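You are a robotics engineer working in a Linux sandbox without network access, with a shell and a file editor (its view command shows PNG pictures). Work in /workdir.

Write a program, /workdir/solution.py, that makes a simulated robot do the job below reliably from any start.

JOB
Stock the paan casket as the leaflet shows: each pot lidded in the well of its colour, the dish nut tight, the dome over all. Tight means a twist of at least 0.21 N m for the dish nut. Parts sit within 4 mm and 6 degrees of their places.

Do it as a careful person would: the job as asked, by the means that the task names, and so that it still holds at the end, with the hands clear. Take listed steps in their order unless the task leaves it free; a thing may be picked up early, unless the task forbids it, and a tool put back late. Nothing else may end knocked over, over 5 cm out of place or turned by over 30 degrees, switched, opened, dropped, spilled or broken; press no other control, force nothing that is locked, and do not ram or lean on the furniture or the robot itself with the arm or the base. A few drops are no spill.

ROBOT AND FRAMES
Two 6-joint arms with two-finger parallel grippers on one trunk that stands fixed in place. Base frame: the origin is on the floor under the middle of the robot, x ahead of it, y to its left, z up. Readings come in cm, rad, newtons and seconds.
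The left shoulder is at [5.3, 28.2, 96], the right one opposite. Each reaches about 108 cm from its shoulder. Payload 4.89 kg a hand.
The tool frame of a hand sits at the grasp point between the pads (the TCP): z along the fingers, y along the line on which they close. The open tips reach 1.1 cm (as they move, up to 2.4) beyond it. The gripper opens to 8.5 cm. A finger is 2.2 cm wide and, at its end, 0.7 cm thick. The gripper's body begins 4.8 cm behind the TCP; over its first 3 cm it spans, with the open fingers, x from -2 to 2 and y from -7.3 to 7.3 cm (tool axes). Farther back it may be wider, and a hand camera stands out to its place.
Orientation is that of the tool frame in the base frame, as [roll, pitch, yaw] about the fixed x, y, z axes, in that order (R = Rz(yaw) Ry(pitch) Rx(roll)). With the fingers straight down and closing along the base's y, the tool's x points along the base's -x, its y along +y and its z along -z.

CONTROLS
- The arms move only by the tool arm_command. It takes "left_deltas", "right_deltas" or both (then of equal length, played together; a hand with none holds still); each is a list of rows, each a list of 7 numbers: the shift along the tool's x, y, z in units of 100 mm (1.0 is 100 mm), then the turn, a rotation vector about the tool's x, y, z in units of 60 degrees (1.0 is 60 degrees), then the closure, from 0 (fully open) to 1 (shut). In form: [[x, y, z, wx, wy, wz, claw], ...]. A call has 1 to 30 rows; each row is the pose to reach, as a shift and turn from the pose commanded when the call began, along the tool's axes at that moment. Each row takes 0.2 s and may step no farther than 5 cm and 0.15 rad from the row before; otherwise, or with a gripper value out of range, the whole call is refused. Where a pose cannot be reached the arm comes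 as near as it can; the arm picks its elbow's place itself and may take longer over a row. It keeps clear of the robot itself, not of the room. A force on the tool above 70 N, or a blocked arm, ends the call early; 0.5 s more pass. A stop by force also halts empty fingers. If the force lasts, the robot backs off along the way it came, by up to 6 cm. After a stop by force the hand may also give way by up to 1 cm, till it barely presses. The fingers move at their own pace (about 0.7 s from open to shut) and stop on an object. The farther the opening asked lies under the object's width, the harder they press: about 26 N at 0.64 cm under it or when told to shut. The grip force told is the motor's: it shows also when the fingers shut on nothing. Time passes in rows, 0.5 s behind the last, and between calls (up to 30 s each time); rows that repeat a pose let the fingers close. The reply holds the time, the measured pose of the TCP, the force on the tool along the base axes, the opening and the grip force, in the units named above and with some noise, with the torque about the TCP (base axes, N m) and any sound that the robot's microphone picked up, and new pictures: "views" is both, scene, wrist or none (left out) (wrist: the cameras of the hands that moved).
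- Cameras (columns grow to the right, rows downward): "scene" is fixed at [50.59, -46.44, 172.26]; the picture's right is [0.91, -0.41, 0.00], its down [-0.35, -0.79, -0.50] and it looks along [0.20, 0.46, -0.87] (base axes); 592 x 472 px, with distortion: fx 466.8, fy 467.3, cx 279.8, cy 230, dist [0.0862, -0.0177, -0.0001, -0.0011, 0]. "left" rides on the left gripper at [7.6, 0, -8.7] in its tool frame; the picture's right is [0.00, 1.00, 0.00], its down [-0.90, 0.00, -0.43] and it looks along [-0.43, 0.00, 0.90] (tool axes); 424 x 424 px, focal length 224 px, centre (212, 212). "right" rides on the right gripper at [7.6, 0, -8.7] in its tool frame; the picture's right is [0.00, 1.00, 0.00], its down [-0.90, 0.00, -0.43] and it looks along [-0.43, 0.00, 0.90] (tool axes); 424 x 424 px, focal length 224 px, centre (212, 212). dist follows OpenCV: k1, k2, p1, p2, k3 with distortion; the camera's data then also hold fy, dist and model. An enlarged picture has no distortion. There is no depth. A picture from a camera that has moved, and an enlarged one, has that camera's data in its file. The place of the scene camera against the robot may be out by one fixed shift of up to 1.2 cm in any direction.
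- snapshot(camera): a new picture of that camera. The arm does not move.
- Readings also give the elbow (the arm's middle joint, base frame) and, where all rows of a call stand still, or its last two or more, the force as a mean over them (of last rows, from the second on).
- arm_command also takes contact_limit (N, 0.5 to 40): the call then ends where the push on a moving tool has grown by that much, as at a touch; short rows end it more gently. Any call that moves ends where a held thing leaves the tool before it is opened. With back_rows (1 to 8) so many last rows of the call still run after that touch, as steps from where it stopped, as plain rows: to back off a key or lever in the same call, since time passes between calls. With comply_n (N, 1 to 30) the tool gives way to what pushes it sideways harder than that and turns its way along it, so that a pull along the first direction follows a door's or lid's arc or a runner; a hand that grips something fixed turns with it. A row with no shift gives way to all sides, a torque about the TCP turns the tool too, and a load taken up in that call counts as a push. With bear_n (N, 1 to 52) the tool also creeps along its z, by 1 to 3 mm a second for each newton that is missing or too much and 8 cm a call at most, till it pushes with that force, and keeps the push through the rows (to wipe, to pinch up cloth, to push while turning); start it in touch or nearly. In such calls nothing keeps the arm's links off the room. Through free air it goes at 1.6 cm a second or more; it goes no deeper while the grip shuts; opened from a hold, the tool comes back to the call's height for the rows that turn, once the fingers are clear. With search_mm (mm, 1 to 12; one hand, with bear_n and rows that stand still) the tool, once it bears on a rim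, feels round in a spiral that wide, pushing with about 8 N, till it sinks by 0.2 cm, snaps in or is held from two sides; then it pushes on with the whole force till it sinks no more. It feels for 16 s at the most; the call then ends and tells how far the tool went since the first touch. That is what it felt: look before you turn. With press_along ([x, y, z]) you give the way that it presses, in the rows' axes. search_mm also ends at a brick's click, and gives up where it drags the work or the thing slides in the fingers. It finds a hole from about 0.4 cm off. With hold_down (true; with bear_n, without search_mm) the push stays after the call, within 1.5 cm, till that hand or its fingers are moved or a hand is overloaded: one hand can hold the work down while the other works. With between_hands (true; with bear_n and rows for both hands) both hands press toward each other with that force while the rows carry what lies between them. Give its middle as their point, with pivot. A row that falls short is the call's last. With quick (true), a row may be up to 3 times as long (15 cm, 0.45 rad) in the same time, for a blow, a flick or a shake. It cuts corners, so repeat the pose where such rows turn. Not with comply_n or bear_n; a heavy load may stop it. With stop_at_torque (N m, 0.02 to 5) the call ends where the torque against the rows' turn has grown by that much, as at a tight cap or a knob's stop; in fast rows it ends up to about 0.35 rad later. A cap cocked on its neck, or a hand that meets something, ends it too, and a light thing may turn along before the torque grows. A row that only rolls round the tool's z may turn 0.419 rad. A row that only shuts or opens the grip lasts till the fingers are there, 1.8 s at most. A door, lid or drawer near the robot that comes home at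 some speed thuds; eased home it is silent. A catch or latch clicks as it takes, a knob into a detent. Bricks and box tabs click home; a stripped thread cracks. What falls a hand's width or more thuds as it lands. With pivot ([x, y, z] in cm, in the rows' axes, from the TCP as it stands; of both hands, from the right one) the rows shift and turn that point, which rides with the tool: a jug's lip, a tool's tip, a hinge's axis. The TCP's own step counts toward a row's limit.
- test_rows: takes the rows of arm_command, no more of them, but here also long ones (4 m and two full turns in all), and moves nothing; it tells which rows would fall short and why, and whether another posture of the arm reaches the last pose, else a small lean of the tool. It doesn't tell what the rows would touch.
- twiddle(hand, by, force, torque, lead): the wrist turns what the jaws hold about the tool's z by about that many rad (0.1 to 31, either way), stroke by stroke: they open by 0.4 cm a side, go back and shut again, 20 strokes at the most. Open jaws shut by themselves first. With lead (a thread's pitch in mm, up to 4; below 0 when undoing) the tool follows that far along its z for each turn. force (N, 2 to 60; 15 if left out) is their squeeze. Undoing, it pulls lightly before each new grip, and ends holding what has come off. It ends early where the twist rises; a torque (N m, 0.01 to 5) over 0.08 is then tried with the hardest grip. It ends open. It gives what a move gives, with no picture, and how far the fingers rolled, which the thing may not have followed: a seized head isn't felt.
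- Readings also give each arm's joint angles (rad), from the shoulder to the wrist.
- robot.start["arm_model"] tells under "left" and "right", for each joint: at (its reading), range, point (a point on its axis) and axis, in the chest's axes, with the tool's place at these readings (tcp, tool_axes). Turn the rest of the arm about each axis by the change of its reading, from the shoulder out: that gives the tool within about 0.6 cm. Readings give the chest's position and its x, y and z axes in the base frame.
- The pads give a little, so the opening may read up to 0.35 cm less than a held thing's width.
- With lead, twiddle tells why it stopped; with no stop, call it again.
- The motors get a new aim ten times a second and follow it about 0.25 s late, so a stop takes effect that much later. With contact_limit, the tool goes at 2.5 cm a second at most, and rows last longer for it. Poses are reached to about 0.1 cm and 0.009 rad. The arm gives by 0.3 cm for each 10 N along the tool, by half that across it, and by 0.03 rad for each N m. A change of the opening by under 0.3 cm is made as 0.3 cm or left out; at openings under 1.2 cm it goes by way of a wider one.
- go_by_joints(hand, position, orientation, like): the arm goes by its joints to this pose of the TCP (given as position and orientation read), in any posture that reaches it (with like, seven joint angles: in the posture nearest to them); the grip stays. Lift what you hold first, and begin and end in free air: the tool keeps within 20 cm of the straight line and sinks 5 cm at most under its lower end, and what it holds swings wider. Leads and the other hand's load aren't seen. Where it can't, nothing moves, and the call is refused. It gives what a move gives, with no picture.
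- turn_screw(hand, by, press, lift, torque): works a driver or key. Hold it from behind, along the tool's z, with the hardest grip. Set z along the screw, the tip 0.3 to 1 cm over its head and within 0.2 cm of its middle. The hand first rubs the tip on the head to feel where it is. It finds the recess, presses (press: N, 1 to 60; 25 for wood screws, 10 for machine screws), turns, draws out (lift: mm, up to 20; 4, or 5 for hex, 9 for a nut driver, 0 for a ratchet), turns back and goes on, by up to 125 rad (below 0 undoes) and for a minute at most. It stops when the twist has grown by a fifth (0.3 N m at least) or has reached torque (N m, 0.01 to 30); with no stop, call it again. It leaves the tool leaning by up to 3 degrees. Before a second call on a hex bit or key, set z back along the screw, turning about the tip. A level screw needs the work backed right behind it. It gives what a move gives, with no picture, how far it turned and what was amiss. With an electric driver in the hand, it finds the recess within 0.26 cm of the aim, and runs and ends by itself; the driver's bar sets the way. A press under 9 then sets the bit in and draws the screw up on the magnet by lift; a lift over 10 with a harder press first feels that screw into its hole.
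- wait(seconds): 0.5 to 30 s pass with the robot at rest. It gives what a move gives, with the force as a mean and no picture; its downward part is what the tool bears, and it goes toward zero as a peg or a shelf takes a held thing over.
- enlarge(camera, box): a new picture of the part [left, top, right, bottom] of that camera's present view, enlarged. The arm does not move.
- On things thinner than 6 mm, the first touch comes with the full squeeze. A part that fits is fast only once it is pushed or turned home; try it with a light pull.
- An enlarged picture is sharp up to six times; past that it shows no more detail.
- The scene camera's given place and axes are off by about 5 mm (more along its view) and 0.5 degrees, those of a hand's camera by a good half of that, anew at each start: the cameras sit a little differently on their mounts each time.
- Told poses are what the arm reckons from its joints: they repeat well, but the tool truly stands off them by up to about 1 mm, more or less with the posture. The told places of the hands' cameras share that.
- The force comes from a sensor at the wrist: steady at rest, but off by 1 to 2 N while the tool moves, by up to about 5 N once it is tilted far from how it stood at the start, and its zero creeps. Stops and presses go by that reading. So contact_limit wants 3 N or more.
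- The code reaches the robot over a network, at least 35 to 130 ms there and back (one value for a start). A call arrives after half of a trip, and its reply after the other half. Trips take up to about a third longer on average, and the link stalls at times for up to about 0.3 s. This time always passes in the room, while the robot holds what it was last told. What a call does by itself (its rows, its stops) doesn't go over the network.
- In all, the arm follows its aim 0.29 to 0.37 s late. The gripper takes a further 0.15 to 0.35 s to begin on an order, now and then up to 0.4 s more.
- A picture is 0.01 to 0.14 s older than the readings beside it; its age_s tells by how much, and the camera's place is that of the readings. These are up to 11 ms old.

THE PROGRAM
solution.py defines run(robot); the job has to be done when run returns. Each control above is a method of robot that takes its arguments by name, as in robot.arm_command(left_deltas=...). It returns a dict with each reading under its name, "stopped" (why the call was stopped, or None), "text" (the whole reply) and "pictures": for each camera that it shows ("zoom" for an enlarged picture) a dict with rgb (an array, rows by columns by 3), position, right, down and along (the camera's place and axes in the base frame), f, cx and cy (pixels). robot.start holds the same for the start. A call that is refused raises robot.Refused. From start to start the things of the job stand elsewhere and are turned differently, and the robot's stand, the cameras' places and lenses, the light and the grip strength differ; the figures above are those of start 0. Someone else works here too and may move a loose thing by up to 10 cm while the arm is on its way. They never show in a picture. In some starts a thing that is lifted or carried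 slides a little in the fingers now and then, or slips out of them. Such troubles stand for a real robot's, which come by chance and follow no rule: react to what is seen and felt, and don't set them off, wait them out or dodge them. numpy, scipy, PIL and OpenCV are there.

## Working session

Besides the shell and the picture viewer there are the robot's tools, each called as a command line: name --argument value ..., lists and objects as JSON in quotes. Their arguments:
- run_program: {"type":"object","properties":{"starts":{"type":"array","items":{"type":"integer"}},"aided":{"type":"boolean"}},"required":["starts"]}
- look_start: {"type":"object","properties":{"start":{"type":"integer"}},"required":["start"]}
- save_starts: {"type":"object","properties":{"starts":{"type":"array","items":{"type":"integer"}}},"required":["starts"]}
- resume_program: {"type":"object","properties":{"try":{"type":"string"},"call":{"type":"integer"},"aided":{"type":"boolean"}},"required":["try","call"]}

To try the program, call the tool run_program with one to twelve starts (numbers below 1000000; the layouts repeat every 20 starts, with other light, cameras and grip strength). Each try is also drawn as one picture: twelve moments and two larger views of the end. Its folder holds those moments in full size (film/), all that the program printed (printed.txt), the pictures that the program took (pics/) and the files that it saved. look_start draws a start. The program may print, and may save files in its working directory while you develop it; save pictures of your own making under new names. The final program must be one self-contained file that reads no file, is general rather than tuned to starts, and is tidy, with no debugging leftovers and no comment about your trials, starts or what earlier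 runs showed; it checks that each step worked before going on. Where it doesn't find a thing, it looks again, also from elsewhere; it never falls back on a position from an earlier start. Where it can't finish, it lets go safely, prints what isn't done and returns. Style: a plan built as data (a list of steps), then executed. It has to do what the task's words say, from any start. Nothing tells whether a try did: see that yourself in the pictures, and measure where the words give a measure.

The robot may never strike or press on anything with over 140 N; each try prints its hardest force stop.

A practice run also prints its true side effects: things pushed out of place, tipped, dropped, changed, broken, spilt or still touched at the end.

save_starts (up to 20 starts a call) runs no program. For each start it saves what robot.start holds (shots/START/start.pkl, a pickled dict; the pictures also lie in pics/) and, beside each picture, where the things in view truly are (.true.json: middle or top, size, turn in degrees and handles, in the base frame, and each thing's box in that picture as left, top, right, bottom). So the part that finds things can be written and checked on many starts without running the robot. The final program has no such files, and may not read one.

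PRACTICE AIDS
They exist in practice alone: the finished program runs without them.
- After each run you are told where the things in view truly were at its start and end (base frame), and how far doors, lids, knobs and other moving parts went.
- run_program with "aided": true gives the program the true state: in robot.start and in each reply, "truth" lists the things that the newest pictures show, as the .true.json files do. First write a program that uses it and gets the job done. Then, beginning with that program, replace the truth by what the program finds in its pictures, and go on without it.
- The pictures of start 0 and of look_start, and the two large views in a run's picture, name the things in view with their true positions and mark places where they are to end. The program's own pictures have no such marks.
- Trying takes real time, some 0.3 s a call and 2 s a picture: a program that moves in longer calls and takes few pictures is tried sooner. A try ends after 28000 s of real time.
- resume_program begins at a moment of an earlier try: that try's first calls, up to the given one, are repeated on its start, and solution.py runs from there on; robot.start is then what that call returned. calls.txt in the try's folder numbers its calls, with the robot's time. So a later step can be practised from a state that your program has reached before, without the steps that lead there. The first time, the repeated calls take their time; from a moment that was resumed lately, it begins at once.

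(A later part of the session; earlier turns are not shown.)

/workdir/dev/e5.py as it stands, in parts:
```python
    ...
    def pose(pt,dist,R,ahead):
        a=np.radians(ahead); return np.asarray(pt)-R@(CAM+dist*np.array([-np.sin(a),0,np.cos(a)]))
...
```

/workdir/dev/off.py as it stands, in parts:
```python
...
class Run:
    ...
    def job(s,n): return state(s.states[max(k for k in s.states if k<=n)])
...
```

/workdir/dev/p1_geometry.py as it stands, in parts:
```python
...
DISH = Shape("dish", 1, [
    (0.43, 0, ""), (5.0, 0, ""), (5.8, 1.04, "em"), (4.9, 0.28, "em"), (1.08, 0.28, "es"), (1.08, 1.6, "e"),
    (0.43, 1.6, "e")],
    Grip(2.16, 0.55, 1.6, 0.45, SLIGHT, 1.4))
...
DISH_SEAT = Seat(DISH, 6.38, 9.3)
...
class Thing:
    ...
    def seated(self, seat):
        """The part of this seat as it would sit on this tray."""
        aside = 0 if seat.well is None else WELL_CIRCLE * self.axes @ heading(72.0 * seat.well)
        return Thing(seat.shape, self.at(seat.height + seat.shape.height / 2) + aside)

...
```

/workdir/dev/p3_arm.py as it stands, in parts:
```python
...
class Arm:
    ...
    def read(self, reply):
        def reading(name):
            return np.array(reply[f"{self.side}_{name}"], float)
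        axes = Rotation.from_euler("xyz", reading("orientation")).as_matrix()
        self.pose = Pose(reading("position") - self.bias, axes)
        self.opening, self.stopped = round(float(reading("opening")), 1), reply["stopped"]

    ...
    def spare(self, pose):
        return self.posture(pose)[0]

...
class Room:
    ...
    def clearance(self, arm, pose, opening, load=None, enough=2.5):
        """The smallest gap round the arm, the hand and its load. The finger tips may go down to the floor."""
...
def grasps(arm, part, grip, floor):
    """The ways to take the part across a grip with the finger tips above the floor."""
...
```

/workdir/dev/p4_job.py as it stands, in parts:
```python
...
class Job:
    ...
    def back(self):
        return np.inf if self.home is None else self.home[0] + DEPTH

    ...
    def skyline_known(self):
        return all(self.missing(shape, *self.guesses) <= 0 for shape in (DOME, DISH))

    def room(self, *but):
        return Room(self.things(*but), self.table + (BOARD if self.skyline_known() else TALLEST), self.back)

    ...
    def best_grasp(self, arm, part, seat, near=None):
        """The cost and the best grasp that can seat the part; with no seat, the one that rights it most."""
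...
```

run_program --starts '[2000,2001,2002,2003,2004,2005,2006,2007,2008,2009]'

```text
start 2000: the program ran to its end; ended at 1122 s after 446 calls; force stops 0; side effects: none; picture: runs/022_start2000/film.png
truly, at the start (base frame, cm): paan casket tray middle [86.5, 9.2, 80.6], turned 96.0 degrees; white pot middle [69.9, -15.7, 78.5], turned -97.0 degrees; pot lid middle [67.6, 38.9, 78.0], turned -81.0 degrees; blue pot middle [68.7, -34.4, 78.5], turned -3.0 degrees; pot lid middle [77.8, 24.2, 77.7], turned -139.0 degrees; red pot middle [75.7, -22.7, 78.5], turned -155.0 degrees; pot lid middle [75.3, 33.8, 78.0], turned 73.0 degrees; green pot middle [82.7, -7.0, 78.5], turned -91.0 degrees; pot lid middle [86.3, 24.8, 77.8], turned -178.0 degrees; yellow pot middle [70.0, -27.1, 78.5], turned -82.0 degrees; pot lid middle [85.4, 40.0, 78.0], turned 91.0 degrees; leaf dish middle [88.1, -20.5, 77.5], turned 167.0 degrees; casket dome middle [76.5, 55.0, 83.8], turned -109.0 degrees; dish nut middle [81.9, -36.0, 77.5], turned 143.0 degrees; pot board middle [76.9, -22.4, 76.4], turned -82.0 degrees; dome board middle [78.4, 40.3, 76.4], turned -87.0 degrees
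truly, at the end (base frame, cm): paan casket tray middle [83.1, 8.4, 80.6], turned 85.0 degrees; white pot middle [78.2, 8.8, 78.2], turned -98.0 degrees; pot lid middle [81.9, 13.1, 80.5], turned -123.0 degrees; pot lid middle [78.2, 8.8, 80.5], turned -86.0 degrees; pot lid middle [87.3, 10.9, 80.5], turned 55.0 degrees; green pot middle [87.3, 10.9, 78.2], turned -90.0 degrees; yellow pot middle [81.9, 13.1, 78.2], turned 4.0 degrees; leaf dish middle [83.1, 8.3, 83.2], turned 169.0 degrees; casket dome middle [83.1, 8.4, 83.5], turned -145.0 degrees; dish nut middle [83.1, 8.4, 84.7], turned 155.0 degrees
put each pot into the well of its colour: the fingers didn't close on a part 4.05 cm wide
done at 1121.7 s, calls 446 cpu 128

start 2001: the program ran to its end; ended at 1170 s after 443 calls; force stops 0; side effects: none; picture: runs/022_start2001/film.png
truly, at the start (base frame, cm): paan casket tray middle [86.9, 5.9, 80.6], turned -15.0 degrees; white pot middle [88.4, -36.8, 78.5], turned -104.0 degrees; pot lid middle [65.2, 40.9, 77.8], turned -108.0 degrees; blue pot middle [66.8, -38.9, 78.2], turned -119.0 degrees; pot lid middle [71.4, 20.8, 77.8], turned -145.0 degrees; red pot middle [73.6, -10.7, 78.2], turned -60.0 degrees; pot lid middle [77.6, 30.3, 78.0], turned -87.0 degrees; green pot middle [84.2, -16.8, 78.5], turned -2.0 degrees; pot lid middle [88.4, 25.6, 78.0], turned -87.0 degrees; yellow pot middle [67.9, -20.9, 78.3], turned 166.0 degrees; pot lid middle [85.0, 31.7, 78.0], turned -87.0 degrees; leaf dish middle [83.8, -27.1, 77.6], turned -92.0 degrees; casket dome middle [82.8, 51.6, 83.6], turned 5.0 degrees; dish nut middle [86.0, -10.2, 77.3], turned -2.0 degrees; dome board middle [77.2, 36.8, 76.4], turned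 -87.0 degrees; pot board middle [79.5, -27.0, 76.4], turned -92.0 degrees
truly, at the end (base frame, cm): paan casket tray middle [83.3, 5.5, 80.6], turned -35.0 degrees; white pot middle [86.0, 9.5, 78.2], turned -59.0 degrees; pot lid middle [78.7, 4.0, 80.5], turned -139.0 degrees; blue pot middle [80.3, 9.4, 78.2], turned -156.0 degrees; red pot middle [78.7, 3.9, 78.2], turned -130.0 degrees; pot lid middle [86.1, 9.5, 80.5], turned -73.0 degrees; pot lid middle [80.3, 9.4, 80.5], turned -127.0 degrees; leaf dish middle [83.2, 5.5, 83.2], turned -90.0 degrees; casket dome middle [83.2, 5.4, 83.5], turned -34.0 degrees; dish nut middle [83.3, 5.5, 84.7], turned -23.0 degrees
done at 1169.8 s, calls 443 cpu 142

start 2002: the program ran to its end; ended at 1017 s after 402 calls; force stops 0; side effects: none; picture: runs/022_start2002/film.png
truly, at the start (base frame, cm): paan casket tray middle [79.3, 6.3, 80.6], turned -87.0 degrees; white pot middle [66.8, -11.3, 78.5], turned 135.0 degrees; pot lid middle [68.8, 19.4, 77.7], turned 172.0 degrees; blue pot middle [70.7, -35.2, 78.5], turned 146.0 degrees; pot lid middle [88.1, 35.5, 78.0], turned -156.0 degrees; red pot middle [74.5, -9.1, 78.5], turned 12.0 degrees; pot lid middle [80.4, 28.6, 78.0], turned -88.0 degrees; green pot middle [88.6, -11.9, 78.2], turned 33.0 degrees; pot lid middle [87.5, 21.3, 78.0], turned 4.0 degrees; yellow pot middle [67.1, -18.9, 78.5], turned 36.0 degrees; pot lid middle [68.5, 29.0, 77.8], turned 78.0 degrees; leaf dish middle [83.7, -28.0, 77.6], turned -93.0 degrees; casket dome middle [76.8, 50.9, 83.8], turned -72.0 degrees; dish nut middle [85.5, -37.9, 77.5], turned -64.0 degrees; pot board middle [76.0, -23.8, 76.4], turned -93.0 degrees; dome board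 middle [80.2, 35.1, 76.4], turned -88.0 degrees
truly, at the end (base frame, cm): paan casket tray middle [79.2, 6.3, 80.6], turned -93.0 degrees; blue pot middle [81.1, 10.8, 78.2], turned -140.0 degrees; red pot middle [75.5, 9.4, 78.2], turned -27.0 degrees; pot lid middle [81.1, 10.8, 80.5], turned -65.0 degrees; green pot middle [75.0, 3.7, 78.2], turned 52.0 degrees; pot lid middle [75.4, 9.4, 80.5], turned -16.0 degrees; pot lid middle [75.1, 3.7, 80.5], turned 64.0 degrees; leaf dish middle [79.3, 6.3, 83.2], turned -76.0 degrees; casket dome middle [79.2, 6.3, 83.5], turned -103.0 degrees; dish nut middle [79.2, 6.3, 84.7], turned -60.0 degrees
done at 1017.0 s, calls 402 cpu 138

start 2003: the program ran to its end; ended at 1138 s after 436 calls; force stops 0; side effects: none; picture: runs/022_start2003/film.png
truly, at the start (base frame, cm): paan casket tray middle [90.0, 12.3, 80.6], turned -179.0 degrees; white pot middle [92.3, -4.6, 78.3], turned -139.0 degrees; pot lid middle [70.1, 37.5, 77.8], turned 67.0 degrees; blue pot middle [75.3, -32.6, 78.3], turned 152.0 degrees; pot lid middle [73.0, 25.9, 78.0], turned 131.0 degrees; red pot middle [76.3, -12.4, 78.5], turned -93.0 degrees; pot lid middle [92.1, 31.5, 78.0], turned 7.0 degrees; green pot middle [84.6, -10.2, 78.5], turned -84.0 degrees; pot lid middle [82.7, 40.0, 78.0], turned 19.0 degrees; yellow pot middle [79.8, -18.0, 78.5], turned -160.0 degrees; pot lid middle [94.3, 45.4, 77.7], turned -29.0 degrees; leaf dish middle [90.2, -20.7, 77.6], turned -84.0 degrees; casket dome middle [78.6, 53.3, 83.8], turned -173.0 degrees; dish nut middle [86.9, -33.6, 77.5], turned 161.0 degrees; pot board middle [86.0, -21.2, 76.4], turned -84.0 degrees; dome board middle [82.0, 40.0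, 76.4], turned -90.0 degrees
truly, at the end (base frame, cm): paan casket tray middle [86.7, 11.6, 80.6], turned 174.0 degrees; pot lid middle [81.9, 10.5, 80.5], turned 46.0 degrees; pot lid middle [84.3, 15.9, 80.5], turned 118.0 degrees; red pot middle [90.1, 15.2, 78.2], turned -73.0 degrees; pot lid middle [90.0, 15.2, 80.5], turned 8.0 degrees; green pot middle [84.3, 15.9, 78.2], turned 8.0 degrees; yellow pot middle [81.9, 10.6, 78.2], turned -126.0 degrees; leaf dish middle [86.7, 11.7, 83.2], turned -50.0 degrees; casket dome middle [86.7, 11.6, 83.5], turned 156.0 degrees; dish nut middle [86.7, 11.6, 84.7], turned 140.0 degrees
done at 1137.9 s, calls 436 cpu 123

start 2004: the program ran to its end; ended at 1442 s after 570 calls; force stops 0; side effects: none; picture: runs/022_start2004/film.png
truly, at the start (base frame, cm): paan casket tray middle [82.3, -1.1, 80.6], turned -21.0 degrees; white pot middle [70.7, -37.7, 78.5], turned 78.0 degrees; pot lid middle [69.4, 45.0, 78.0], turned 7.0 degrees; blue pot middle [78.1, -18.3, 78.5], turned 63.0 degrees; pot lid middle [67.3, 20.1, 78.0], turned -13.0 degrees; red pot middle [71.7, -21.3, 78.5], turned 96.0 degrees; pot lid middle [77.2, 25.6, 78.0], turned -88.0 degrees; green pot middle [85.1, -39.6, 78.5], turned -172.0 degrees; pot lid middle [82.8, 16.2, 77.7], turned 85.0 degrees; yellow pot middle [66.9, -44.8, 78.3], turned -146.0 degrees; pot lid middle [84.7, 26.9, 78.0], turned -88.0 degrees; leaf dish middle [81.4, -30.8, 77.6], turned -84.0 degrees; casket dome middle [81.2, 38.0, 83.8], turned -87.0 degrees; dish nut middle [80.3, -42.2, 77.5], turned -170.0 degrees; dome board middle [77.0, 32.1, 76.4], turned -88.0 degrees; pot board middle [77.2, -31.3, 76.4], turned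 -84.0 degrees
truly, at the end (base frame, cm): paan casket tray middle [82.2, -1.1, 80.6], turned -21.0 degrees; white pot middle [83.9, 3.5, 78.2], turned 146.0 degrees; pot lid middle [83.9, 3.5, 80.5], turned -59.0 degrees; blue pot middle [78.4, 2.0, 78.2], turned 1.0 degrees; pot lid middle [78.4, 1.9, 80.5], turned -29.0 degrees; red pot middle [78.1, -3.8, 78.2], turned 108.0 degrees; pot lid middle [78.1, -3.9, 80.5], turned 147.0 degrees; leaf dish middle [82.2, -1.2, 83.2], turned -62.0 degrees; casket dome middle [82.2, -1.1, 83.5], turned -116.0 degrees; dish nut middle [82.2, -1.1, 84.7], turned -153.0 degrees
put each pot into the well of its colour: the fingers didn't close on a part 4.05 cm wide
put a lid on each pot: the lid doesn't go into its place
put a lid on each pot: the lid can't be set down as it is held
done at 1442.1 s, calls 570 cpu 208

start 2005: the program ran to its end; ended at 1396 s after 522 calls; force stops 0; side effects: none; picture: runs/022_start2005/film.png
truly, at the start (base frame, cm): paan casket tray middle [87.4, -3.6, 80.6], turned 3.0 degrees; white pot middle [76.5, -24.4, 78.5], turned -161.0 degrees; pot lid middle [71.0, 21.5, 78.0], turned -94.0 degrees; blue pot middle [68.4, -25.8, 78.5], turned 53.0 degrees; pot lid middle [73.5, 14.8, 78.0], turned -94.0 degrees; red pot middle [84.7, -20.1, 78.5], turned 55.0 degrees; pot lid middle [88.6, 31.5, 78.0], turned 9.0 degrees; green pot middle [85.4, -47.1, 78.5], turned 33.0 degrees; pot lid middle [66.0, 11.5, 77.7], turned -1.0 degrees; yellow pot middle [72.1, -36.5, 78.5], turned 147.0 degrees; pot lid middle [79.0, 13.2, 78.0], turned 83.0 degrees; leaf dish middle [87.5, -33.2, 77.6], turned 89.0 degrees; casket dome middle [73.3, 35.6, 83.8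], turned 148.0 degrees; dish nut middle [76.5, -44.3, 77.5], turned -162.0 degrees
truly, at the end (base frame, cm): paan casket tray middle [84.8, -3.4, 80.6], turned -1.0 degrees; casket dome middle [84.8, -3.5, 83.5], turned 118.0 degrees; leaflet middle [112.1, -5.8, 89.3], turned -80.0 degrees; pot board middle [78.6, -34.5, 76.4], turned -93.0 degrees; steel cup of fennel seeds middle [108.0, -35.0, 78.0], turned -90.0 degrees
put each pot into the well of its colour: the lift was stopped (stopped in row 7 (right hand): the held thing left the tool; the commanded pose is now the measured one)
put the dome over all: the dome doesn't sit in its place
()
    ~~~~~~~~~~~~~~~^^
  File "solution.py", line 1984, in _ts
    return _stock(self)
  File "solution.py", line 1374, in take_stock
    raise Missing("not found: " + ", ".join(shape.name for shape in self.lacking()))
          ~~~~~~~^^^^^^^^^^^^^^^^^^^^^^^^^^^^^^^^^^^^^^^^^^^^^^^^^^^^^^^^^^^^^^^^^^^
  File "solution.py", line 1988, in _ti
    if text.startswith('not found'): raise RuntimeError(text)
                                     ^^^^^^^^^^^^^^^^^^^^^^^^
RuntimeError: not found: dome

start 2006: the program ran to its end; ended at 1273 s after 466 calls; force stops 0; side effects: none; picture: runs/022_start2006/film.png
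truly, at the start (base frame, cm): paan casket tray middle [77.2, -6.1, 80.6], turned -155.0 degrees; white pot middle [71.9, -25.7, 78.5], turned 172.0 degrees; pot lid middle [60.3, 22.7, 77.7], turned 38.0 degrees; blue pot middle [64.1, -42.2, 78.5], turned -83.0 degrees; pot lid middle [69.3, 12.7, 78.0], turned -171.0 degrees; red pot middle [82.5, -24.0, 78.5], turned -47.0 degrees; pot lid middle [78.9, 21.7, 78.0], turned -135.0 degrees; green pot middle [64.1, -22.6, 78.5], turned -52.0 degrees; pot lid middle [77.1, 13.1, 78.0], turned 81.0 degrees; yellow pot middle [73.7, -46.9, 78.5], turned -86.0 degrees; pot lid middle [84.5, 34.2, 77.8], turned 34.0 degrees; leaf dish middle [78.1, -36.4, 77.6], turned -94.0 degrees; casket dome middle [68.0, 40.5, 83.7], turned -180.0 degrees; dish nut middle [83.6, -50.1, 77.5], turned 131.0 degrees; dome board middle [72.5, 26.8, 76.4], turned -92.0 degrees; pot board middle [73.8, -36.1, 76.4], turned -94.0 degrees
truly, at the end (base frame, cm): paan casket tray middle [77.1, -6.0, 80.6], turned -162.0 degrees; pot lid middle [73.2, -9.0, 80.5], turned 29.0 degrees; pot lid middle [78.6, -1.3, 80.5], turned 140.0 degrees; red pot middle [78.6, -1.3, 78.2], turned 22.0 degrees; pot lid middle [73.2, -3.2, 80.5], turned -165.0 degrees; green pot middle [73.1, -3.1, 78.2], turned -109.0 degrees; yellow pot middle [73.2, -9.0, 78.2], turned -50.0 degrees; leaf dish middle [77.1, -6.0, 83.2], turned -78.0 degrees; casket dome middle [77.2, -6.1, 83.5], turned 150.0 degrees; dish nut middle [77.1, -6.0, 84.7], turned 159.0 degrees; pot board middle [73.8, -36.1, 76.4], turned -94.0 degrees
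put a lid on each pot: the left arm fell short of its goal (stopped in row 11 (left hand): the held thing left the tool; the commanded pose is now the measured one)
put a lid on each pot: the lift was stopped (stopped in row 12 (left hand): the held thing left the tool; the commanded pose is now the measured one)
done at 1273.3 s, calls 466 cpu 203

start 2007: the program ran to its end; ended at 1588 s after 557 calls; force stops 0; side effects: none; picture: runs/022_start2007/film.png
truly, at the start (base frame, cm): paan casket tray middle [92.5, 3.8, 80.6], turned 4.0 degrees; white pot middle [69.8, -31.8, 78.2], turned -77.0 degrees; pot lid middle [76.5, 46.1, 78.0], turned -14.0 degrees; blue pot middle [92.9, -36.0, 78.5], turned -116.0 degrees; pot lid middle [71.5, 32.3, 77.8], turned -65.0 degrees; red pot middle [90.2, -9.2, 78.3], turned -105.0 degrees; pot lid middle [84.8, 24.2, 78.0], turned -164.0 degrees; green pot middle [77.0, -13.5, 78.5], turned 117.0 degrees; pot lid middle [93.3, 26.5, 78.0], turned 34.0 degrees; yellow pot middle [76.4, -30.5, 78.5], turned 87.0 degrees; pot lid middle [87.1, 36.8, 78.0], turned -136.0 degrees; leaf dish middle [86.3, -25.0, 77.6], turned -90.0 degrees; casket dome middle [89.2, 50.1, 83.8], turned 92.0 degrees; dish nut middle [83.7, -33.8, 77.5], turned 89.0 degrees; dome board middle [83.4, 38.6, 76.4], turned -92.0 degrees; pot board middle [82.0, -25.0, 76.4], turned -90.0 degrees
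truly, at the end (base frame, cm): paan casket tray middle [81.6, 3.9, 80.6], turned 7.0 degrees; white pot middle [81.1, 8.8, 78.2], turned -162.0 degrees; pot lid middle [81.1, 8.8, 80.5], turned -66.0 degrees; blue pot middle [76.8, 4.8, 78.2], turned -108.0 degrees; pot lid middle [79.2, -0.2, 80.5], turned -40.0 degrees; red pot middle [79.2, -0.3, 78.2], turned -85.0 degrees; pot lid middle [86.1, 6.0, 80.5], turned 178.0 degrees; green pot middle [84.9, 0.4, 78.2], turned 73.0 degrees; pot lid middle [84.9, 0.4, 80.5], turned 17.0 degrees; yellow pot middle [86.1, 5.9, 78.2], turned 129.0 degrees; pot lid middle [76.8, 4.9, 80.5], turned 148.0 degrees; leaf dish middle [81.5, 3.8, 83.2], turned 43.0 degrees; casket dome middle [89.2, 50.1, 83.8], turned 92.0 degrees; dish nut middle [82.8, -2.6, 77.4], turned -163.0 degrees
put each pot into the well of its colour: the lift was stopped (stopped in row 10 (right hand): the held thing left the tool; the commanded pose is now the measured one)
put the leaf dish onto the post: the right arm fell short of its goal (stopped in row 15 (right hand): the held thing left the tool; the commanded pose is now the measured one)
screw the nut on tight: the lift was stopped (stopped in row 11 (right hand): the held thing left the tool; the commanded pose is now the measured one)
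screw the nut on tight: the right arm fell short of its goal (stopped in row 15 (right hand): the held thing left the tool; the commanded pose is now the measured one)
screw the nut on tight: the nut can't be taken as it lies
screw the nut on tight: the nut can't be taken as it lies
screw the nut on tight: the nut can't be taken as it lies
screw the nut on tight: the nut can't be taken as it lies
screw the nut on tight: the nut can't be taken as it lies
screw the nut on tight: the nut can't be taken as it lies
not done screw the nut on tight

start 2008: the program ran to its end; ended at 1090 s after 432 calls; force stops 0; side effects: none; picture: runs/022_start2008/film.png
truly, at the start (base frame, cm): paan casket tray middle [82.3, -11.7, 80.6], turned -107.0 degrees; white pot middle [87.9, -56.4, 78.3], turned 123.0 degrees; pot lid middle [68.9, 15.5, 78.0], turned -94.0 degrees; blue pot middle [74.4, -55.9, 78.5], turned -141.0 degrees; pot lid middle [68.4, 6.6, 78.0], turned 47.0 degrees; red pot middle [66.0, -38.9, 78.3], turned 121.0 degrees; pot lid middle [75.1, 16.5, 78.0], turned -80.0 degrees; green pot middle [85.8, -29.4, 78.5], turned -110.0 degrees; pot lid middle [85.9, 5.2, 78.0], turned 174.0 degrees; yellow pot middle [70.8, -45.2, 78.5], turned -87.0 degrees; pot lid middle [83.9, 14.5, 78.0], turned -94.0 degrees; leaf dish middle [88.2, -42.7, 77.6], turned -78.0 degrees; casket dome middle [81.8, 36.8, 83.7], turned 105.0 degrees; dish nut middle [82.0, -54.5, 77.5], turned 26.0 degrees; pot board middle [78.0, -41.1, 76.4], turned -87.0 degrees; dome board middle [76.8, 20.5, 76.4], turned -94.0 degrees
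truly, at the end (base frame, cm): paan casket tray middle [80.4, -10.6, 80.6], turned -121.0 degrees; pot lid middle [78.5, -6.1, 80.5], turned -119.0 degrees; blue pot middle [84.1, -7.3, 78.2], turned -91.0 degrees; pot lid middle [84.1, -7.3, 80.5], turned 3.0 degrees; red pot middle [78.4, -6.1, 78.2], turned -126.0 degrees; pot lid middle [75.5, -11.0, 80.5], turned -108.0 degrees; green pot middle [75.5, -11.0, 78.2], turned -103.0 degrees; leaf dish middle [80.4, -10.6, 83.2], turned -69.0 degrees; casket dome middle [80.5, -10.5, 83.5], turned 68.0 degrees; dish nut middle [80.4, -10.6, 84.7], turned 38.0 degrees; pot board middle [78.0, -41.1, 76.4], turned -87.0 degrees
put each pot into the well of its colour: the fingers didn't close on a part 4.05 cm wide
done at 1090.0 s, calls 432 cpu 128

start 2009: the program ran to its end; ended at 1100 s after 430 calls; force stops 0; side effects: none; picture: runs/022_start2009/film.png
truly, at the start (base frame, cm): paan casket tray middle [88.1, 1.8, 80.6], turned 17.0 degrees; white pot middle [73.0, -25.0, 78.5], turned -172.0 degrees; pot lid middle [69.2, 26.6, 78.0], turned -93.0 degrees; blue pot middle [79.0, -44.9, 78.5], turned 111.0 degrees; pot lid middle [70.5, 16.2, 77.8], turned 21.0 degrees; red pot middle [87.0, -20.1, 78.5], turned 123.0 degrees; pot lid middle [76.6, 25.2, 78.0], turned -93.0 degrees; green pot middle [78.4, -18.7, 78.5], turned 104.0 degrees; pot lid middle [80.8, 19.5, 78.0], turned -93.0 degrees; yellow pot middle [68.8, -17.2, 78.3], turned -20.0 degrees; pot lid middle [85.2, 28.0, 78.0], turned -48.0 degrees; leaf dish middle [84.2, -30.9, 77.6], turned -82.0 degrees; casket dome middle [71.5, 46.2, 83.6], turned -41.0 degrees; dish nut middle [72.4, -36.9, 77.5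], turned 20.0 degrees
truly, at the end (base frame, cm): paan casket tray middle [84.3, 1.9, 80.6], turned 5.0 degrees; white pot middle [83.9, 6.8, 78.2], turned -95.0 degrees; pot lid middle [83.9, 6.7, 80.5], turned -131.0 degrees; blue pot middle [79.5, 3.0, 78.2], turned 126.0 degrees; pot lid middle [81.8, -2.3, 80.5], turned 40.0 degrees; red pot middle [81.8, -2.3, 78.2], turned -169.0 degrees; pot lid middle [79.5, 3.0, 80.5], turned -114.0 degrees; yellow pot middle [88.8, 3.8, 78.2], turned -98.0 degrees; leaf dish middle [84.3, 1.9, 83.2], turned -72.0 degrees; casket dome middle [84.3, 1.9, 83.5], turned -87.0 degrees; dish nut middle [84.3, 1.9, 84.7], turned 20.0 degrees
done at 1100.3 s, calls 430 cpu 121
```

```bash
cd /workdir/dev; echo == 2005; grep -B12 -A22 "TROUBLE the dome" ../runs/022_start2005/log.txt | sed 's/  */ /g' | cut -c1-170; echo == 2007; grep -B14 -A3 "TROUBLE the nut can" ../runs/022_start2007/log.txt | sed 's/  */ /g' | cut -c1-190 | head -40
```

```text
== 2005
1087.6 #420 = line_up ([84.76 -3.46 90.86] yaw-21 lean10)
1092.7 #421 . arm_command [[contact_limit 6]] [84.85, -3.39, 92.94] F [0.0, -0.1, -1.7] T [0.05, 0.06, 0.01] o 2.16 
1097.2 #422 . arm_command [[contact_limit 4]] [84.78, -3.49, 90.8] F [-0.5, 0.0, -0.4] T [-0.02, 0.0, 0.03] o 2.16 stopped in row 20 (left hand): the force on the tool ch
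1097.2 #422 = lower -0.08
1097.2 #423 load <dome [84.83 -3.49 83.62] t0 s0.50> in hand [1.15 0.05 7.07] [-0.17 0. -0.99] o 2.2 
1097.2 #424 look left <tray [84.88 -3.42 80.75] t0 s0.68> moved [ 0.01 0. -0.11] 
1101.0 #425 opening 2.80 -> 2.8
1101.0 #425 > confirm left <dome [84.84 -3.5 83.62] t0 s0.50> seat:dome
1103.3 #427 look left <dome [84.83 -3.47 83.67] t0 s0.60> moved [-0.01 0.03 0.05] 
1103.3 #428 look left <tray [85.31 -3.6 79.57] t0 s0.77> moved [ 0.43 -0.18 -1.17] 
1107.4 #430 look left <dome [84.83 -3.53 83.63] t0 s0.64> moved [-0.01 -0.03 0.01] 
1107.4 #431 look left <tray [85.43 -3.42 79.97] t0 s0.51> moved [0.11 0.18 0.4 ] 
1110.6 #432 TROUBLE the dome doesn't sit in its place
1110.6 #432 > recover
1110.6 #432 > find_tray
1199.8 #451 TROUBLE the tray isn't to be seen
1199.8 #451 > changes
1209.8 #453 changed [[72.71 33.5 83.09] [84.51 -3.5 83.09] [75.51 44.1 83.09] [75.51 22.9 83.09] [64.91 41.3 83.09]] truth []
1209.8 #458 cpu 5.0
1209.8 #458 > scan right [84.84 -3.5 83.62] 17.24 5
1224.0 #461 cand <dome [84.83 -3.37 83.57] t1 s0.65> 
1224.0 #461 cpu 0.6
1224.0 #461 > inspect <dome [84.83 -3.37 83.57] t1 s0.65>
1227.1 #463 identify <dome [84.82 -3.36 83.65] t0 s0.00> cpu 1
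1227.1 #463 = None 
1227.1 #463 > inspect <dome [84.84 -3.5 83.62] t0 s0.00>
1230.3 #465 identify <dome [84.84 -3.35 83.63] t1 s0.00> cpu 1
1230.3 #465 = None 
1230.3 #465 > scan right [ 79.25 -33.57 81.32] 0 5
1234.8 #467 cpu 0.5
1234.8 #467 > scan left [79.25 26.43 81.32] 0 5
1242.8 #470 cpu 0.5
1242.8 #470 > scan right [ 79.25 -33.57 81.32] -35 18
1250.7 #473 cpu 0.4
1250.7 #473 > scan left [79.25 26.43 81.32] 35 18
== 2007
1052.1 #465 changed [[82.39 -2.7 77.49] [ 82.79 -32.1 77.49] [83.19 -0.9 77.49] [80.59 -3.5 77.49] [ 84.19 -33.5 77.49]] truth []
1052.1 #470 cand <nut [82.89 -2.56 77.44] t16 s0.49> 
1052.1 #470 cpu 21.0
1052.1 #470 > inspect <nut [82.89 -2.56 77.44] t16 s0.49>
1079.2 #472 identify <nut [82.94 -2.56 77.52] t18 s0.54> cpu 19
1103.5 #474 identify <nut [83.02 -2.58 77.47] t17 s0.62> cpu 19
1103.5 #474 = <nut [83.02 -2.58 77.47] t17 s0.62> 
1103.5 #474 grasp right <nut [83.02 -2.58 77.47] t17 s0.62> [inf None] cpu 0.2
1103.5 #474 grasp left <nut [83.02 -2.58 77.47] t17 s0.62> [inf None] cpu 0.2
1103.5 #474 > lay_aside [<nut [83.02 -2.58 77.47] t17 s0.62>]
1103.5 #474 grasp right <nut [83.02 -2.58 77.47] t17 s0.62> [inf None] cpu 0.3
1103.5 #474 grasp left <nut [83.02 -2.58 77.47] t17 s0.62> [inf None] cpu 0.2
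1103.5 #474 grasp right <dish [81.69 3.91 83.27] t0 s0.00> [inf None] cpu 0.2
1103.5 #474 grasp left <dish [81.69 3.91 83.27] t0 s0.00> [inf None] cpu 0.2
1103.5 #474 TROUBLE the nut can't be taken as it lies
1103.5 #474 > recover
1127.0 #475 > find_tray
1139.8 #479 look right <tray [81.67 3.92 80.76] t0 s0.57> moved [ 0.03 0.06 -0.01] 
--
1143.9 #481 changed [[82.05 -2.59 77.49] [ 83.25 -32.59 77.49] [83.45 -1.19 77.49] [83.85 -3.39 77.49] [80.25 -3.39 77.49]] truth []
1143.9 #486 cand <nut [82.86 -2.56 77.43] t17 s0.54> 
1143.9 #486 cpu 24.2
1143.9 #486 > inspect <nut [82.86 -2.56 77.43] t17 s0.54>
1174.2 #488 identify <nut [82.93 -2.53 77.47] t18 s0.53> cpu 19
1198.3 #490 identify <nut [83. -2.59 77.48] t18 s0.62> cpu 18
1198.3 #490 = <nut [83. -2.59 77.48] t18 s0.62> 
1198.3 #490 grasp right <nut [83. -2.59 77.48] t18 s0.62> [inf None] cpu 0.2
1198.3 #490 grasp left <nut [83. -2.59 77.48] t18 s0.62> [inf None] cpu 0.2
1198.3 #490 > lay_aside [<nut [83. -2.59 77.48] t18 s0.62>]
1198.3 #490 grasp right <nut [83. -2.59 77.48] t18 s0.62> [inf None] cpu 0.3
1198.3 #490 grasp left <nut [83. -2.59 77.48] t18 s0.62> [inf None] cpu 0.2
1198.3 #490 grasp right <dish [81.67 3.92 83.29] t0 s0.00> [inf None] cpu 0.2
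1198.3 #490 grasp left <dish [81.67 3.92 83.29] t0 s0.00> [inf None] cpu 0.2
1198.3 #490 TROUBLE the nut can't be taken as it lies
1198.3 #490 > recover
1221.0 #491 > find_tray
1233.8 #495 look right <tray [81.69 3.9 80.76] t0 s0.58> moved [ 0.08 0.01 -0.06] 
--
1238.0 #497 changed [[82.24 -2.7 77.49] [ 83.04 -32.3 77.49] [83.04 -0.9 77.49] [80.44 -3.5 77.49] [84.24 -2.7 77.49]] truth []
1238.0 #502 cand <nut [82.93 -2.51 77.32] t16 s0.52> 
```

```bash
cd /workdir/dev; grep -B48 -A22 "TROUBLE the lid doesn" ../runs/022_start2004/log.txt | sed 's/  */ /g; s/T \[[^]]*\]//; s/stopped in row/row/' | cut -c1-150
```

```text
 668.5 #290 look left <lid [87.2 -1.33 80.5 ] t1 s0.63> moved [-0.02 -0.02 0.01] 
 668.5 #291 look left <tray [82.33 -1.03 80.66] t0 s0.58> moved [ 0.02 -0. 0.03] 
 668.5 #291 grasp left <lid [84.71 26.96 78.11] t1 s0.72> [1.44 {left ([84.71 26.96 80.58] yaw89 lean0) w1.3 lean0 bite1.0}] cpu 0.3
 668.5 #291 grasp left <lid [82.82 16.28 77.73] t22 s0.69> [1.88 {left ([82.85 15.37 80.03] yaw-89 lean22) w1.3 lean0 bite1.0}] cpu 0.3
 668.5 #291 > pick <lid [84.71 26.96 78.11] t1 s0.72> {left ([84.71 26.96 80.58] yaw89 lean0) w1.3 lean0 bite1.0} seat:lid2
 679.1 #295 look left <lid [84.68 26.99 78.04] t0 s0.76> moved [-0.02 0.03 -0.07] 
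 679.1 #295 grasp left <lid [84.68 26.99 78.04] t0 s0.76> [1.46 {left ([84.68 26.99 80.51] yaw89 lean0) w1.3 lean0 bite1.0}] cpu 0.2
 685.4 #297 . arm_command [[contact_limit 6]] [84.65, 27.0, 82.34] F [0.4, 0.3, 0.8]  o 2.72 
 688.6 #298 . arm_command [[contact_limit 3.50]] [84.64, 26.93, 80.5] F [0.3, 0.4, 0.4]  o 2.72 
 690.4 #299 opening 0.00 -> 1.4
 693.8 #301 load <lid [84.56 26.99 88.33] t2 s0.59> in hand [-0.05 0.07 2.49] [-0. 0.03 -1. ] o 1.4 
 693.8 #301 > place left seat:lid2
 698.8 #303 load <lid [78.13 -3.66 88.34] t1 s0.57> in hand [-0.05 0.07 2.49] [ 0. 0.02 -1. ] o 1.4 
 698.8 #304 look left <tray [82.28 -1.05 80.72] t0 s0.55> moved [-0.06 -0.02 0.06] 
 702.2 #306 load <lid [78.61 1.99 88.17] t0 s0.57> in hand [-0.09 0.06 2.56] [ 0. 0.02 -1. ] o 1.4 
 702.2 #307 look left <tray [82.28 -1.04 80.67] t0 s0.50> moved [-0. 0. -0.05] 
 705.9 #309 load <lid [78.51 2. 88.33] t0 s0.55> in hand [-0.09 0.06 2.56] [ 0. 0.02 -1. ] o 1.4 
 705.9 #309 = line_up ([78.38 1.95 83.16] yaw-9 lean1)
 709.8 #310 . arm_command [[contact_limit 6]] [78.4, 2.0, 85.52] F [0.0, 0.0, 1.1]  o 1.37 row 14 (left hand): the force on the tool changed by as muc
 709.8 #310 = lower 2.35
 709.8 #311 load <lid [78.44 2.1 82.99] t0 s0.61> in hand [-0.06 0.07 2.49] [ 0. 0.03 -1. ] o 1.4 
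 709.8 #312 look left <tray [82.27 -1.01 80.67] t0 s0.53> moved [-0. 0.03 -0. ] 
 716.6 #315 load <lid [78.53 2.07 88.39] t1 s0.60> in hand [-0.05 0.06 2.48] [-0. 0.03 -1. ] o 1.4 
 716.6 #316 look left <tray [82.29 -1.03 80.68] t0 s0.53> moved [0.01 0.02 0.01] 
 720.1 #318 load <lid [78.1 -3.67 88.26] t1 s0.57> in hand [-0.05 0.07 2.47] [ 0.01 0.03 -1. ] o 1.4 
 720.1 #319 look left <tray [82.29 -1.06 80.69] t0 s0.55> moved [ 0. -0.04 0.01] 
 723.6 #321 load <lid [78.54 1.98 88.27] t0 s0.58> in hand [-0.09 0.05 2.54] [ 0.01 0.03 -1. ] o 1.4 
 723.6 #322 look left <tray [82.27 -1.02 80.72] t0 s0.50> moved [-0.02 0.04 0.03] 
 727.3 #324 load <lid [78.52 2.08 88.36] t1 s0.57> in hand [-0.09 0.05 2.55] [ 0.01 0.03 -1. ] o 1.4 
 727.3 #324 = line_up ([78.39 1.97 83.19] yaw-9 lean2)
 731.3 #325 . arm_command [[contact_limit 6]] [78.38, 1.96, 85.5] F [0.3, -0.2, 1.3]  o 1.37 row 14 (left hand): the force on the tool changed by as m
 731.3 #325 = lower 2.32
 731.3 #326 load <lid [78.46 2.08 82.99] t0 s0.61> in hand [-0.06 0.06 2.49] [ 0.01 0.03 -1. ] o 1.4 
 731.3 #327 look left <tray [82.29 -1.02 80.69] t0 s0.53> moved [ 0.02 -0. -0.03] 
 738.2 #330 load <lid [78.47 2.15 88.4 ] t1 s0.62> in hand [-0.06 0.06 2.48] [ 0. 0.03 -1. ] o 1.4 
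 738.2 #331 look left <tray [82.27 -1.04 80.68] t0 s0.53> moved [ 0. -0.03 -0.04] 
 741.5 #333 load <lid [78.21 -3.74 88.28] t0 s0.60> in hand [-0.05 0.06 2.47] [ 0.01 0.03 -1. ] o 1.4 
 741.5 #334 look left <tray [82.3 -1.07 80.67] t0 s0.56> moved [ 0.02 -0.03 -0.01] 
 744.8 #336 load <lid [78.51 2.01 88.29] t0 s0.59> in hand [-0.09 0.05 2.54] [ 0.01 0.03 -1. ] o 1.4 
 744.8 #337 look left <tray [82.28 -1.03 80.7 ] t0 s0.51> moved [-0.02 0.03 0.03] 
 748.3 #339 load <lid [78.48 2.1 88.43] t3 s0.54> in hand [-0.06 0.03 2.48] [ 0. -0.02 -1. ] o 1.4 
 750.9 #341 load <lid [78.48 2.01 88.23] t3 s0.59> in hand [-0.08 0.05 2.53] [ 0. 0.03 -1. ] o 1.4 
 753.6 #343 load <lid [78.49 2.07 88.3 ] t0 s0.58> in hand [-0.09 0.05 2.54] [ 0.01 0.03 -1. ] o 1.4 
 753.6 #343 = line_up ([78.39 1.95 83.16] yaw-9 lean2)
 757.5 #344 . arm_command [[contact_limit 6]] [78.37, 1.97, 85.48] F [0.2, 0.2, 2.0]  o 1.37 row 14 (left hand): the force on the tool changed by as m
 757.5 #344 = lower 2.31
 757.5 #345 load <lid [78.47 2.09 83. ] t0 s0.62> in hand [-0.06 0.06 2.48] [ 0. 0.03 -1. ] o 1.4 
 757.5 #346 look left <tray [82.29 -1.02 80.7 ] t0 s0.53> moved [ 0.01 0.02 -0. ] 
 761.8 #347 TROUBLE the lid doesn't go into its place
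 761.8 #347 > recover
 762.8 #348 opening 0.00 -> 1.4
 762.8 #348 > put_down left
 770.9 #350 . arm_command [[contact_limit 6]] [68.78, 4.81, 82.19] F [0.4, 0.2, 0.4]  o 1.37 
 775.7 #351 . arm_command [[contact_limit 4]] [68.75, 4.8, 79.68] F [0.5, -0.2, 1.0]  o 1.37 row 21 (left hand): the force on the tool changed by as m
 777.1 #352 opening 2.80 -> 2.8
 780.7 #353 > find_tray
 806.1 #358 look right <tray [82.2 -1.01 80.77] t0 s0.64> moved [ 0.04 0.03 -0.02] 
 806.1 #358 > changes
 816.4 #361 changed [[83.86 27.05 78.12] [68.66 5.25 78.12] [84.66 24.25 78.12] [81.26 25.65 78.12] [85.86 29.25 78.12]] truth []
 816.4 #366 cand <lid [68.79 4.84 77.21] t1 s0.68> 
 816.4 #366 cpu 9.8
 816.4 #366 > inspect <lid [68.79 4.84 77.21] t1 s0.68>
 830.6 #368 identify <lid [68.88 4.91 77.17] t1 s0.68> cpu 1
 830.6 #368 = <lid [68.88 4.91 77.17] t1 s0.68> 
 830.6 #368 grasp left <lid [82.82 16.28 77.73] t22 s0.69> [1.88 {left ([82.85 15.37 80.03] yaw-89 lean22) w1.3 lean0 bite1.0}] cpu 0.3
 830.6 #368 grasp left <lid [68.88 4.91 77.17] t1 s0.68> [1.05 {left ([68.88 4.91 79.64] yaw-20 lean0) w1.3 lean0 bite1.0}] cpu 0.2
 830.6 #368 > pick <lid [68.88 4.91 77.17] t1 s0.68> {left ([68.88 4.91 79.64] yaw-20 lean0) w1.3 lean0 bite1.0} seat:lid2
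 839.2 #372 look left <lid [68.8 4.85 77.23] t1 s0.74> moved [-0.08 -0.06 0.06] 
 839.2 #372 grasp left <lid [68.8 4.85 77.23] t1 s0.74> [1.05 {left ([68.8 4.85 79.7 ] yaw-20 lean0) w1.3 lean0 bite1.0}] cpu 0.2
 845.6 #374 . arm_command [[contact_limit 6]] [68.8, 4.81, 81.37] F [0.2, -0.1, 1.0]  o 2.77 
 848.6 #375 . arm_command [[contact_limit 3.50]] [68.81, 4.81, 79.7] F [0.3, -0.3, 0.7]  o 2.77 
```

```bash
cd /workdir/dev; cat > /tmp/d9.py <<'E'
exec(open('/workdir/dev/off.py').read())
r=Run('022_start2007'); job=r.job(479)
print(job.tray.middle,[ (s.shape.name,s.well) for s in job.tray.cargo],job.loose,job.table)
dish=job.tray.seated(DISH_SEAT); job.tray.cargo=job.tray.cargo[:-1]
arm=job.arms[0]; room=job.room(dish); n=0
for g in grasps(arm,dish,DISH.grips[0],job.table):
    if g.lean in(0,10) and n<60 and not g.scant:
        n+=1
        if n%6==0: print(g.lean,g.pose.tcp,'%.1f %.1f'%(arm.spare(g.pose),arm.spare(g.pose.back(9))),[round(room.clearance(arm,g.pose.back(b),o),2) for b,o in((0,g.opening),(4,g.opening),(0,g.grip.width))])
print(job.best_grasp(arm,dish,None)); print(job.skyline_known(),room.floor)
E
./py /tmp/d9.py
```

```text
[81.67  3.92 80.76] [('pot', 2), ('pot', 4), ('pot', 0), ('pot', 1), ('pot', 3), ('lid', 1), ('lid', 0), ('lid', 2), ('lid', 4), ('lid', 3), ('dish', None)] [Thing(shape=<__main__.Shape object at 0x7fcc71b649d0>, middle=array([89.25, 50.08, 83.79]), axes=array([[ 1.  , -0.  ,  0.05],
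       [-0.  ,  1.  ,  0.09],
       [-0.05, -0.09,  0.99]]), score=np.float64(0.6335886024668174), colour=None, cargo=())] 75.9902772281105
0 [81.67  3.92 85.37] 3.0 1.0 [np.float64(-8.04), np.float64(-4.04), np.float64(-8.15)]
0 [81.67  3.92 85.37] -inf -inf [np.float64(-8.04), np.float64(-4.04), np.float64(-8.15)]
0 [81.67  3.92 85.37] 3.0 1.0 [np.float64(-8.04), np.float64(-4.04), np.float64(-8.15)]
0 [81.67  3.92 85.37] 3.0 1.0 [np.float64(-8.04), np.float64(-4.04), np.float64(-8.15)]
10 [81.72  3.57 85.52] 4.9 3.4 [np.float64(-8.06), np.float64(-4.13), np.float64(-8.17)]
10 [82.01  3.96 85.52] -inf -inf [np.float64(-8.06), np.float64(-4.13), np.float64(-8.17)]
10 [81.63  4.26 85.52] 1.1 -1.6 [np.float64(-8.06), np.float64(-4.13), np.float64(-8.17)]
10 [81.33  3.87 85.52] 7.3 6.8 [np.float64(-8.06), np.float64(-4.13), np.float64(-8.17)]
(inf, None)
False 92.4902772281105
```

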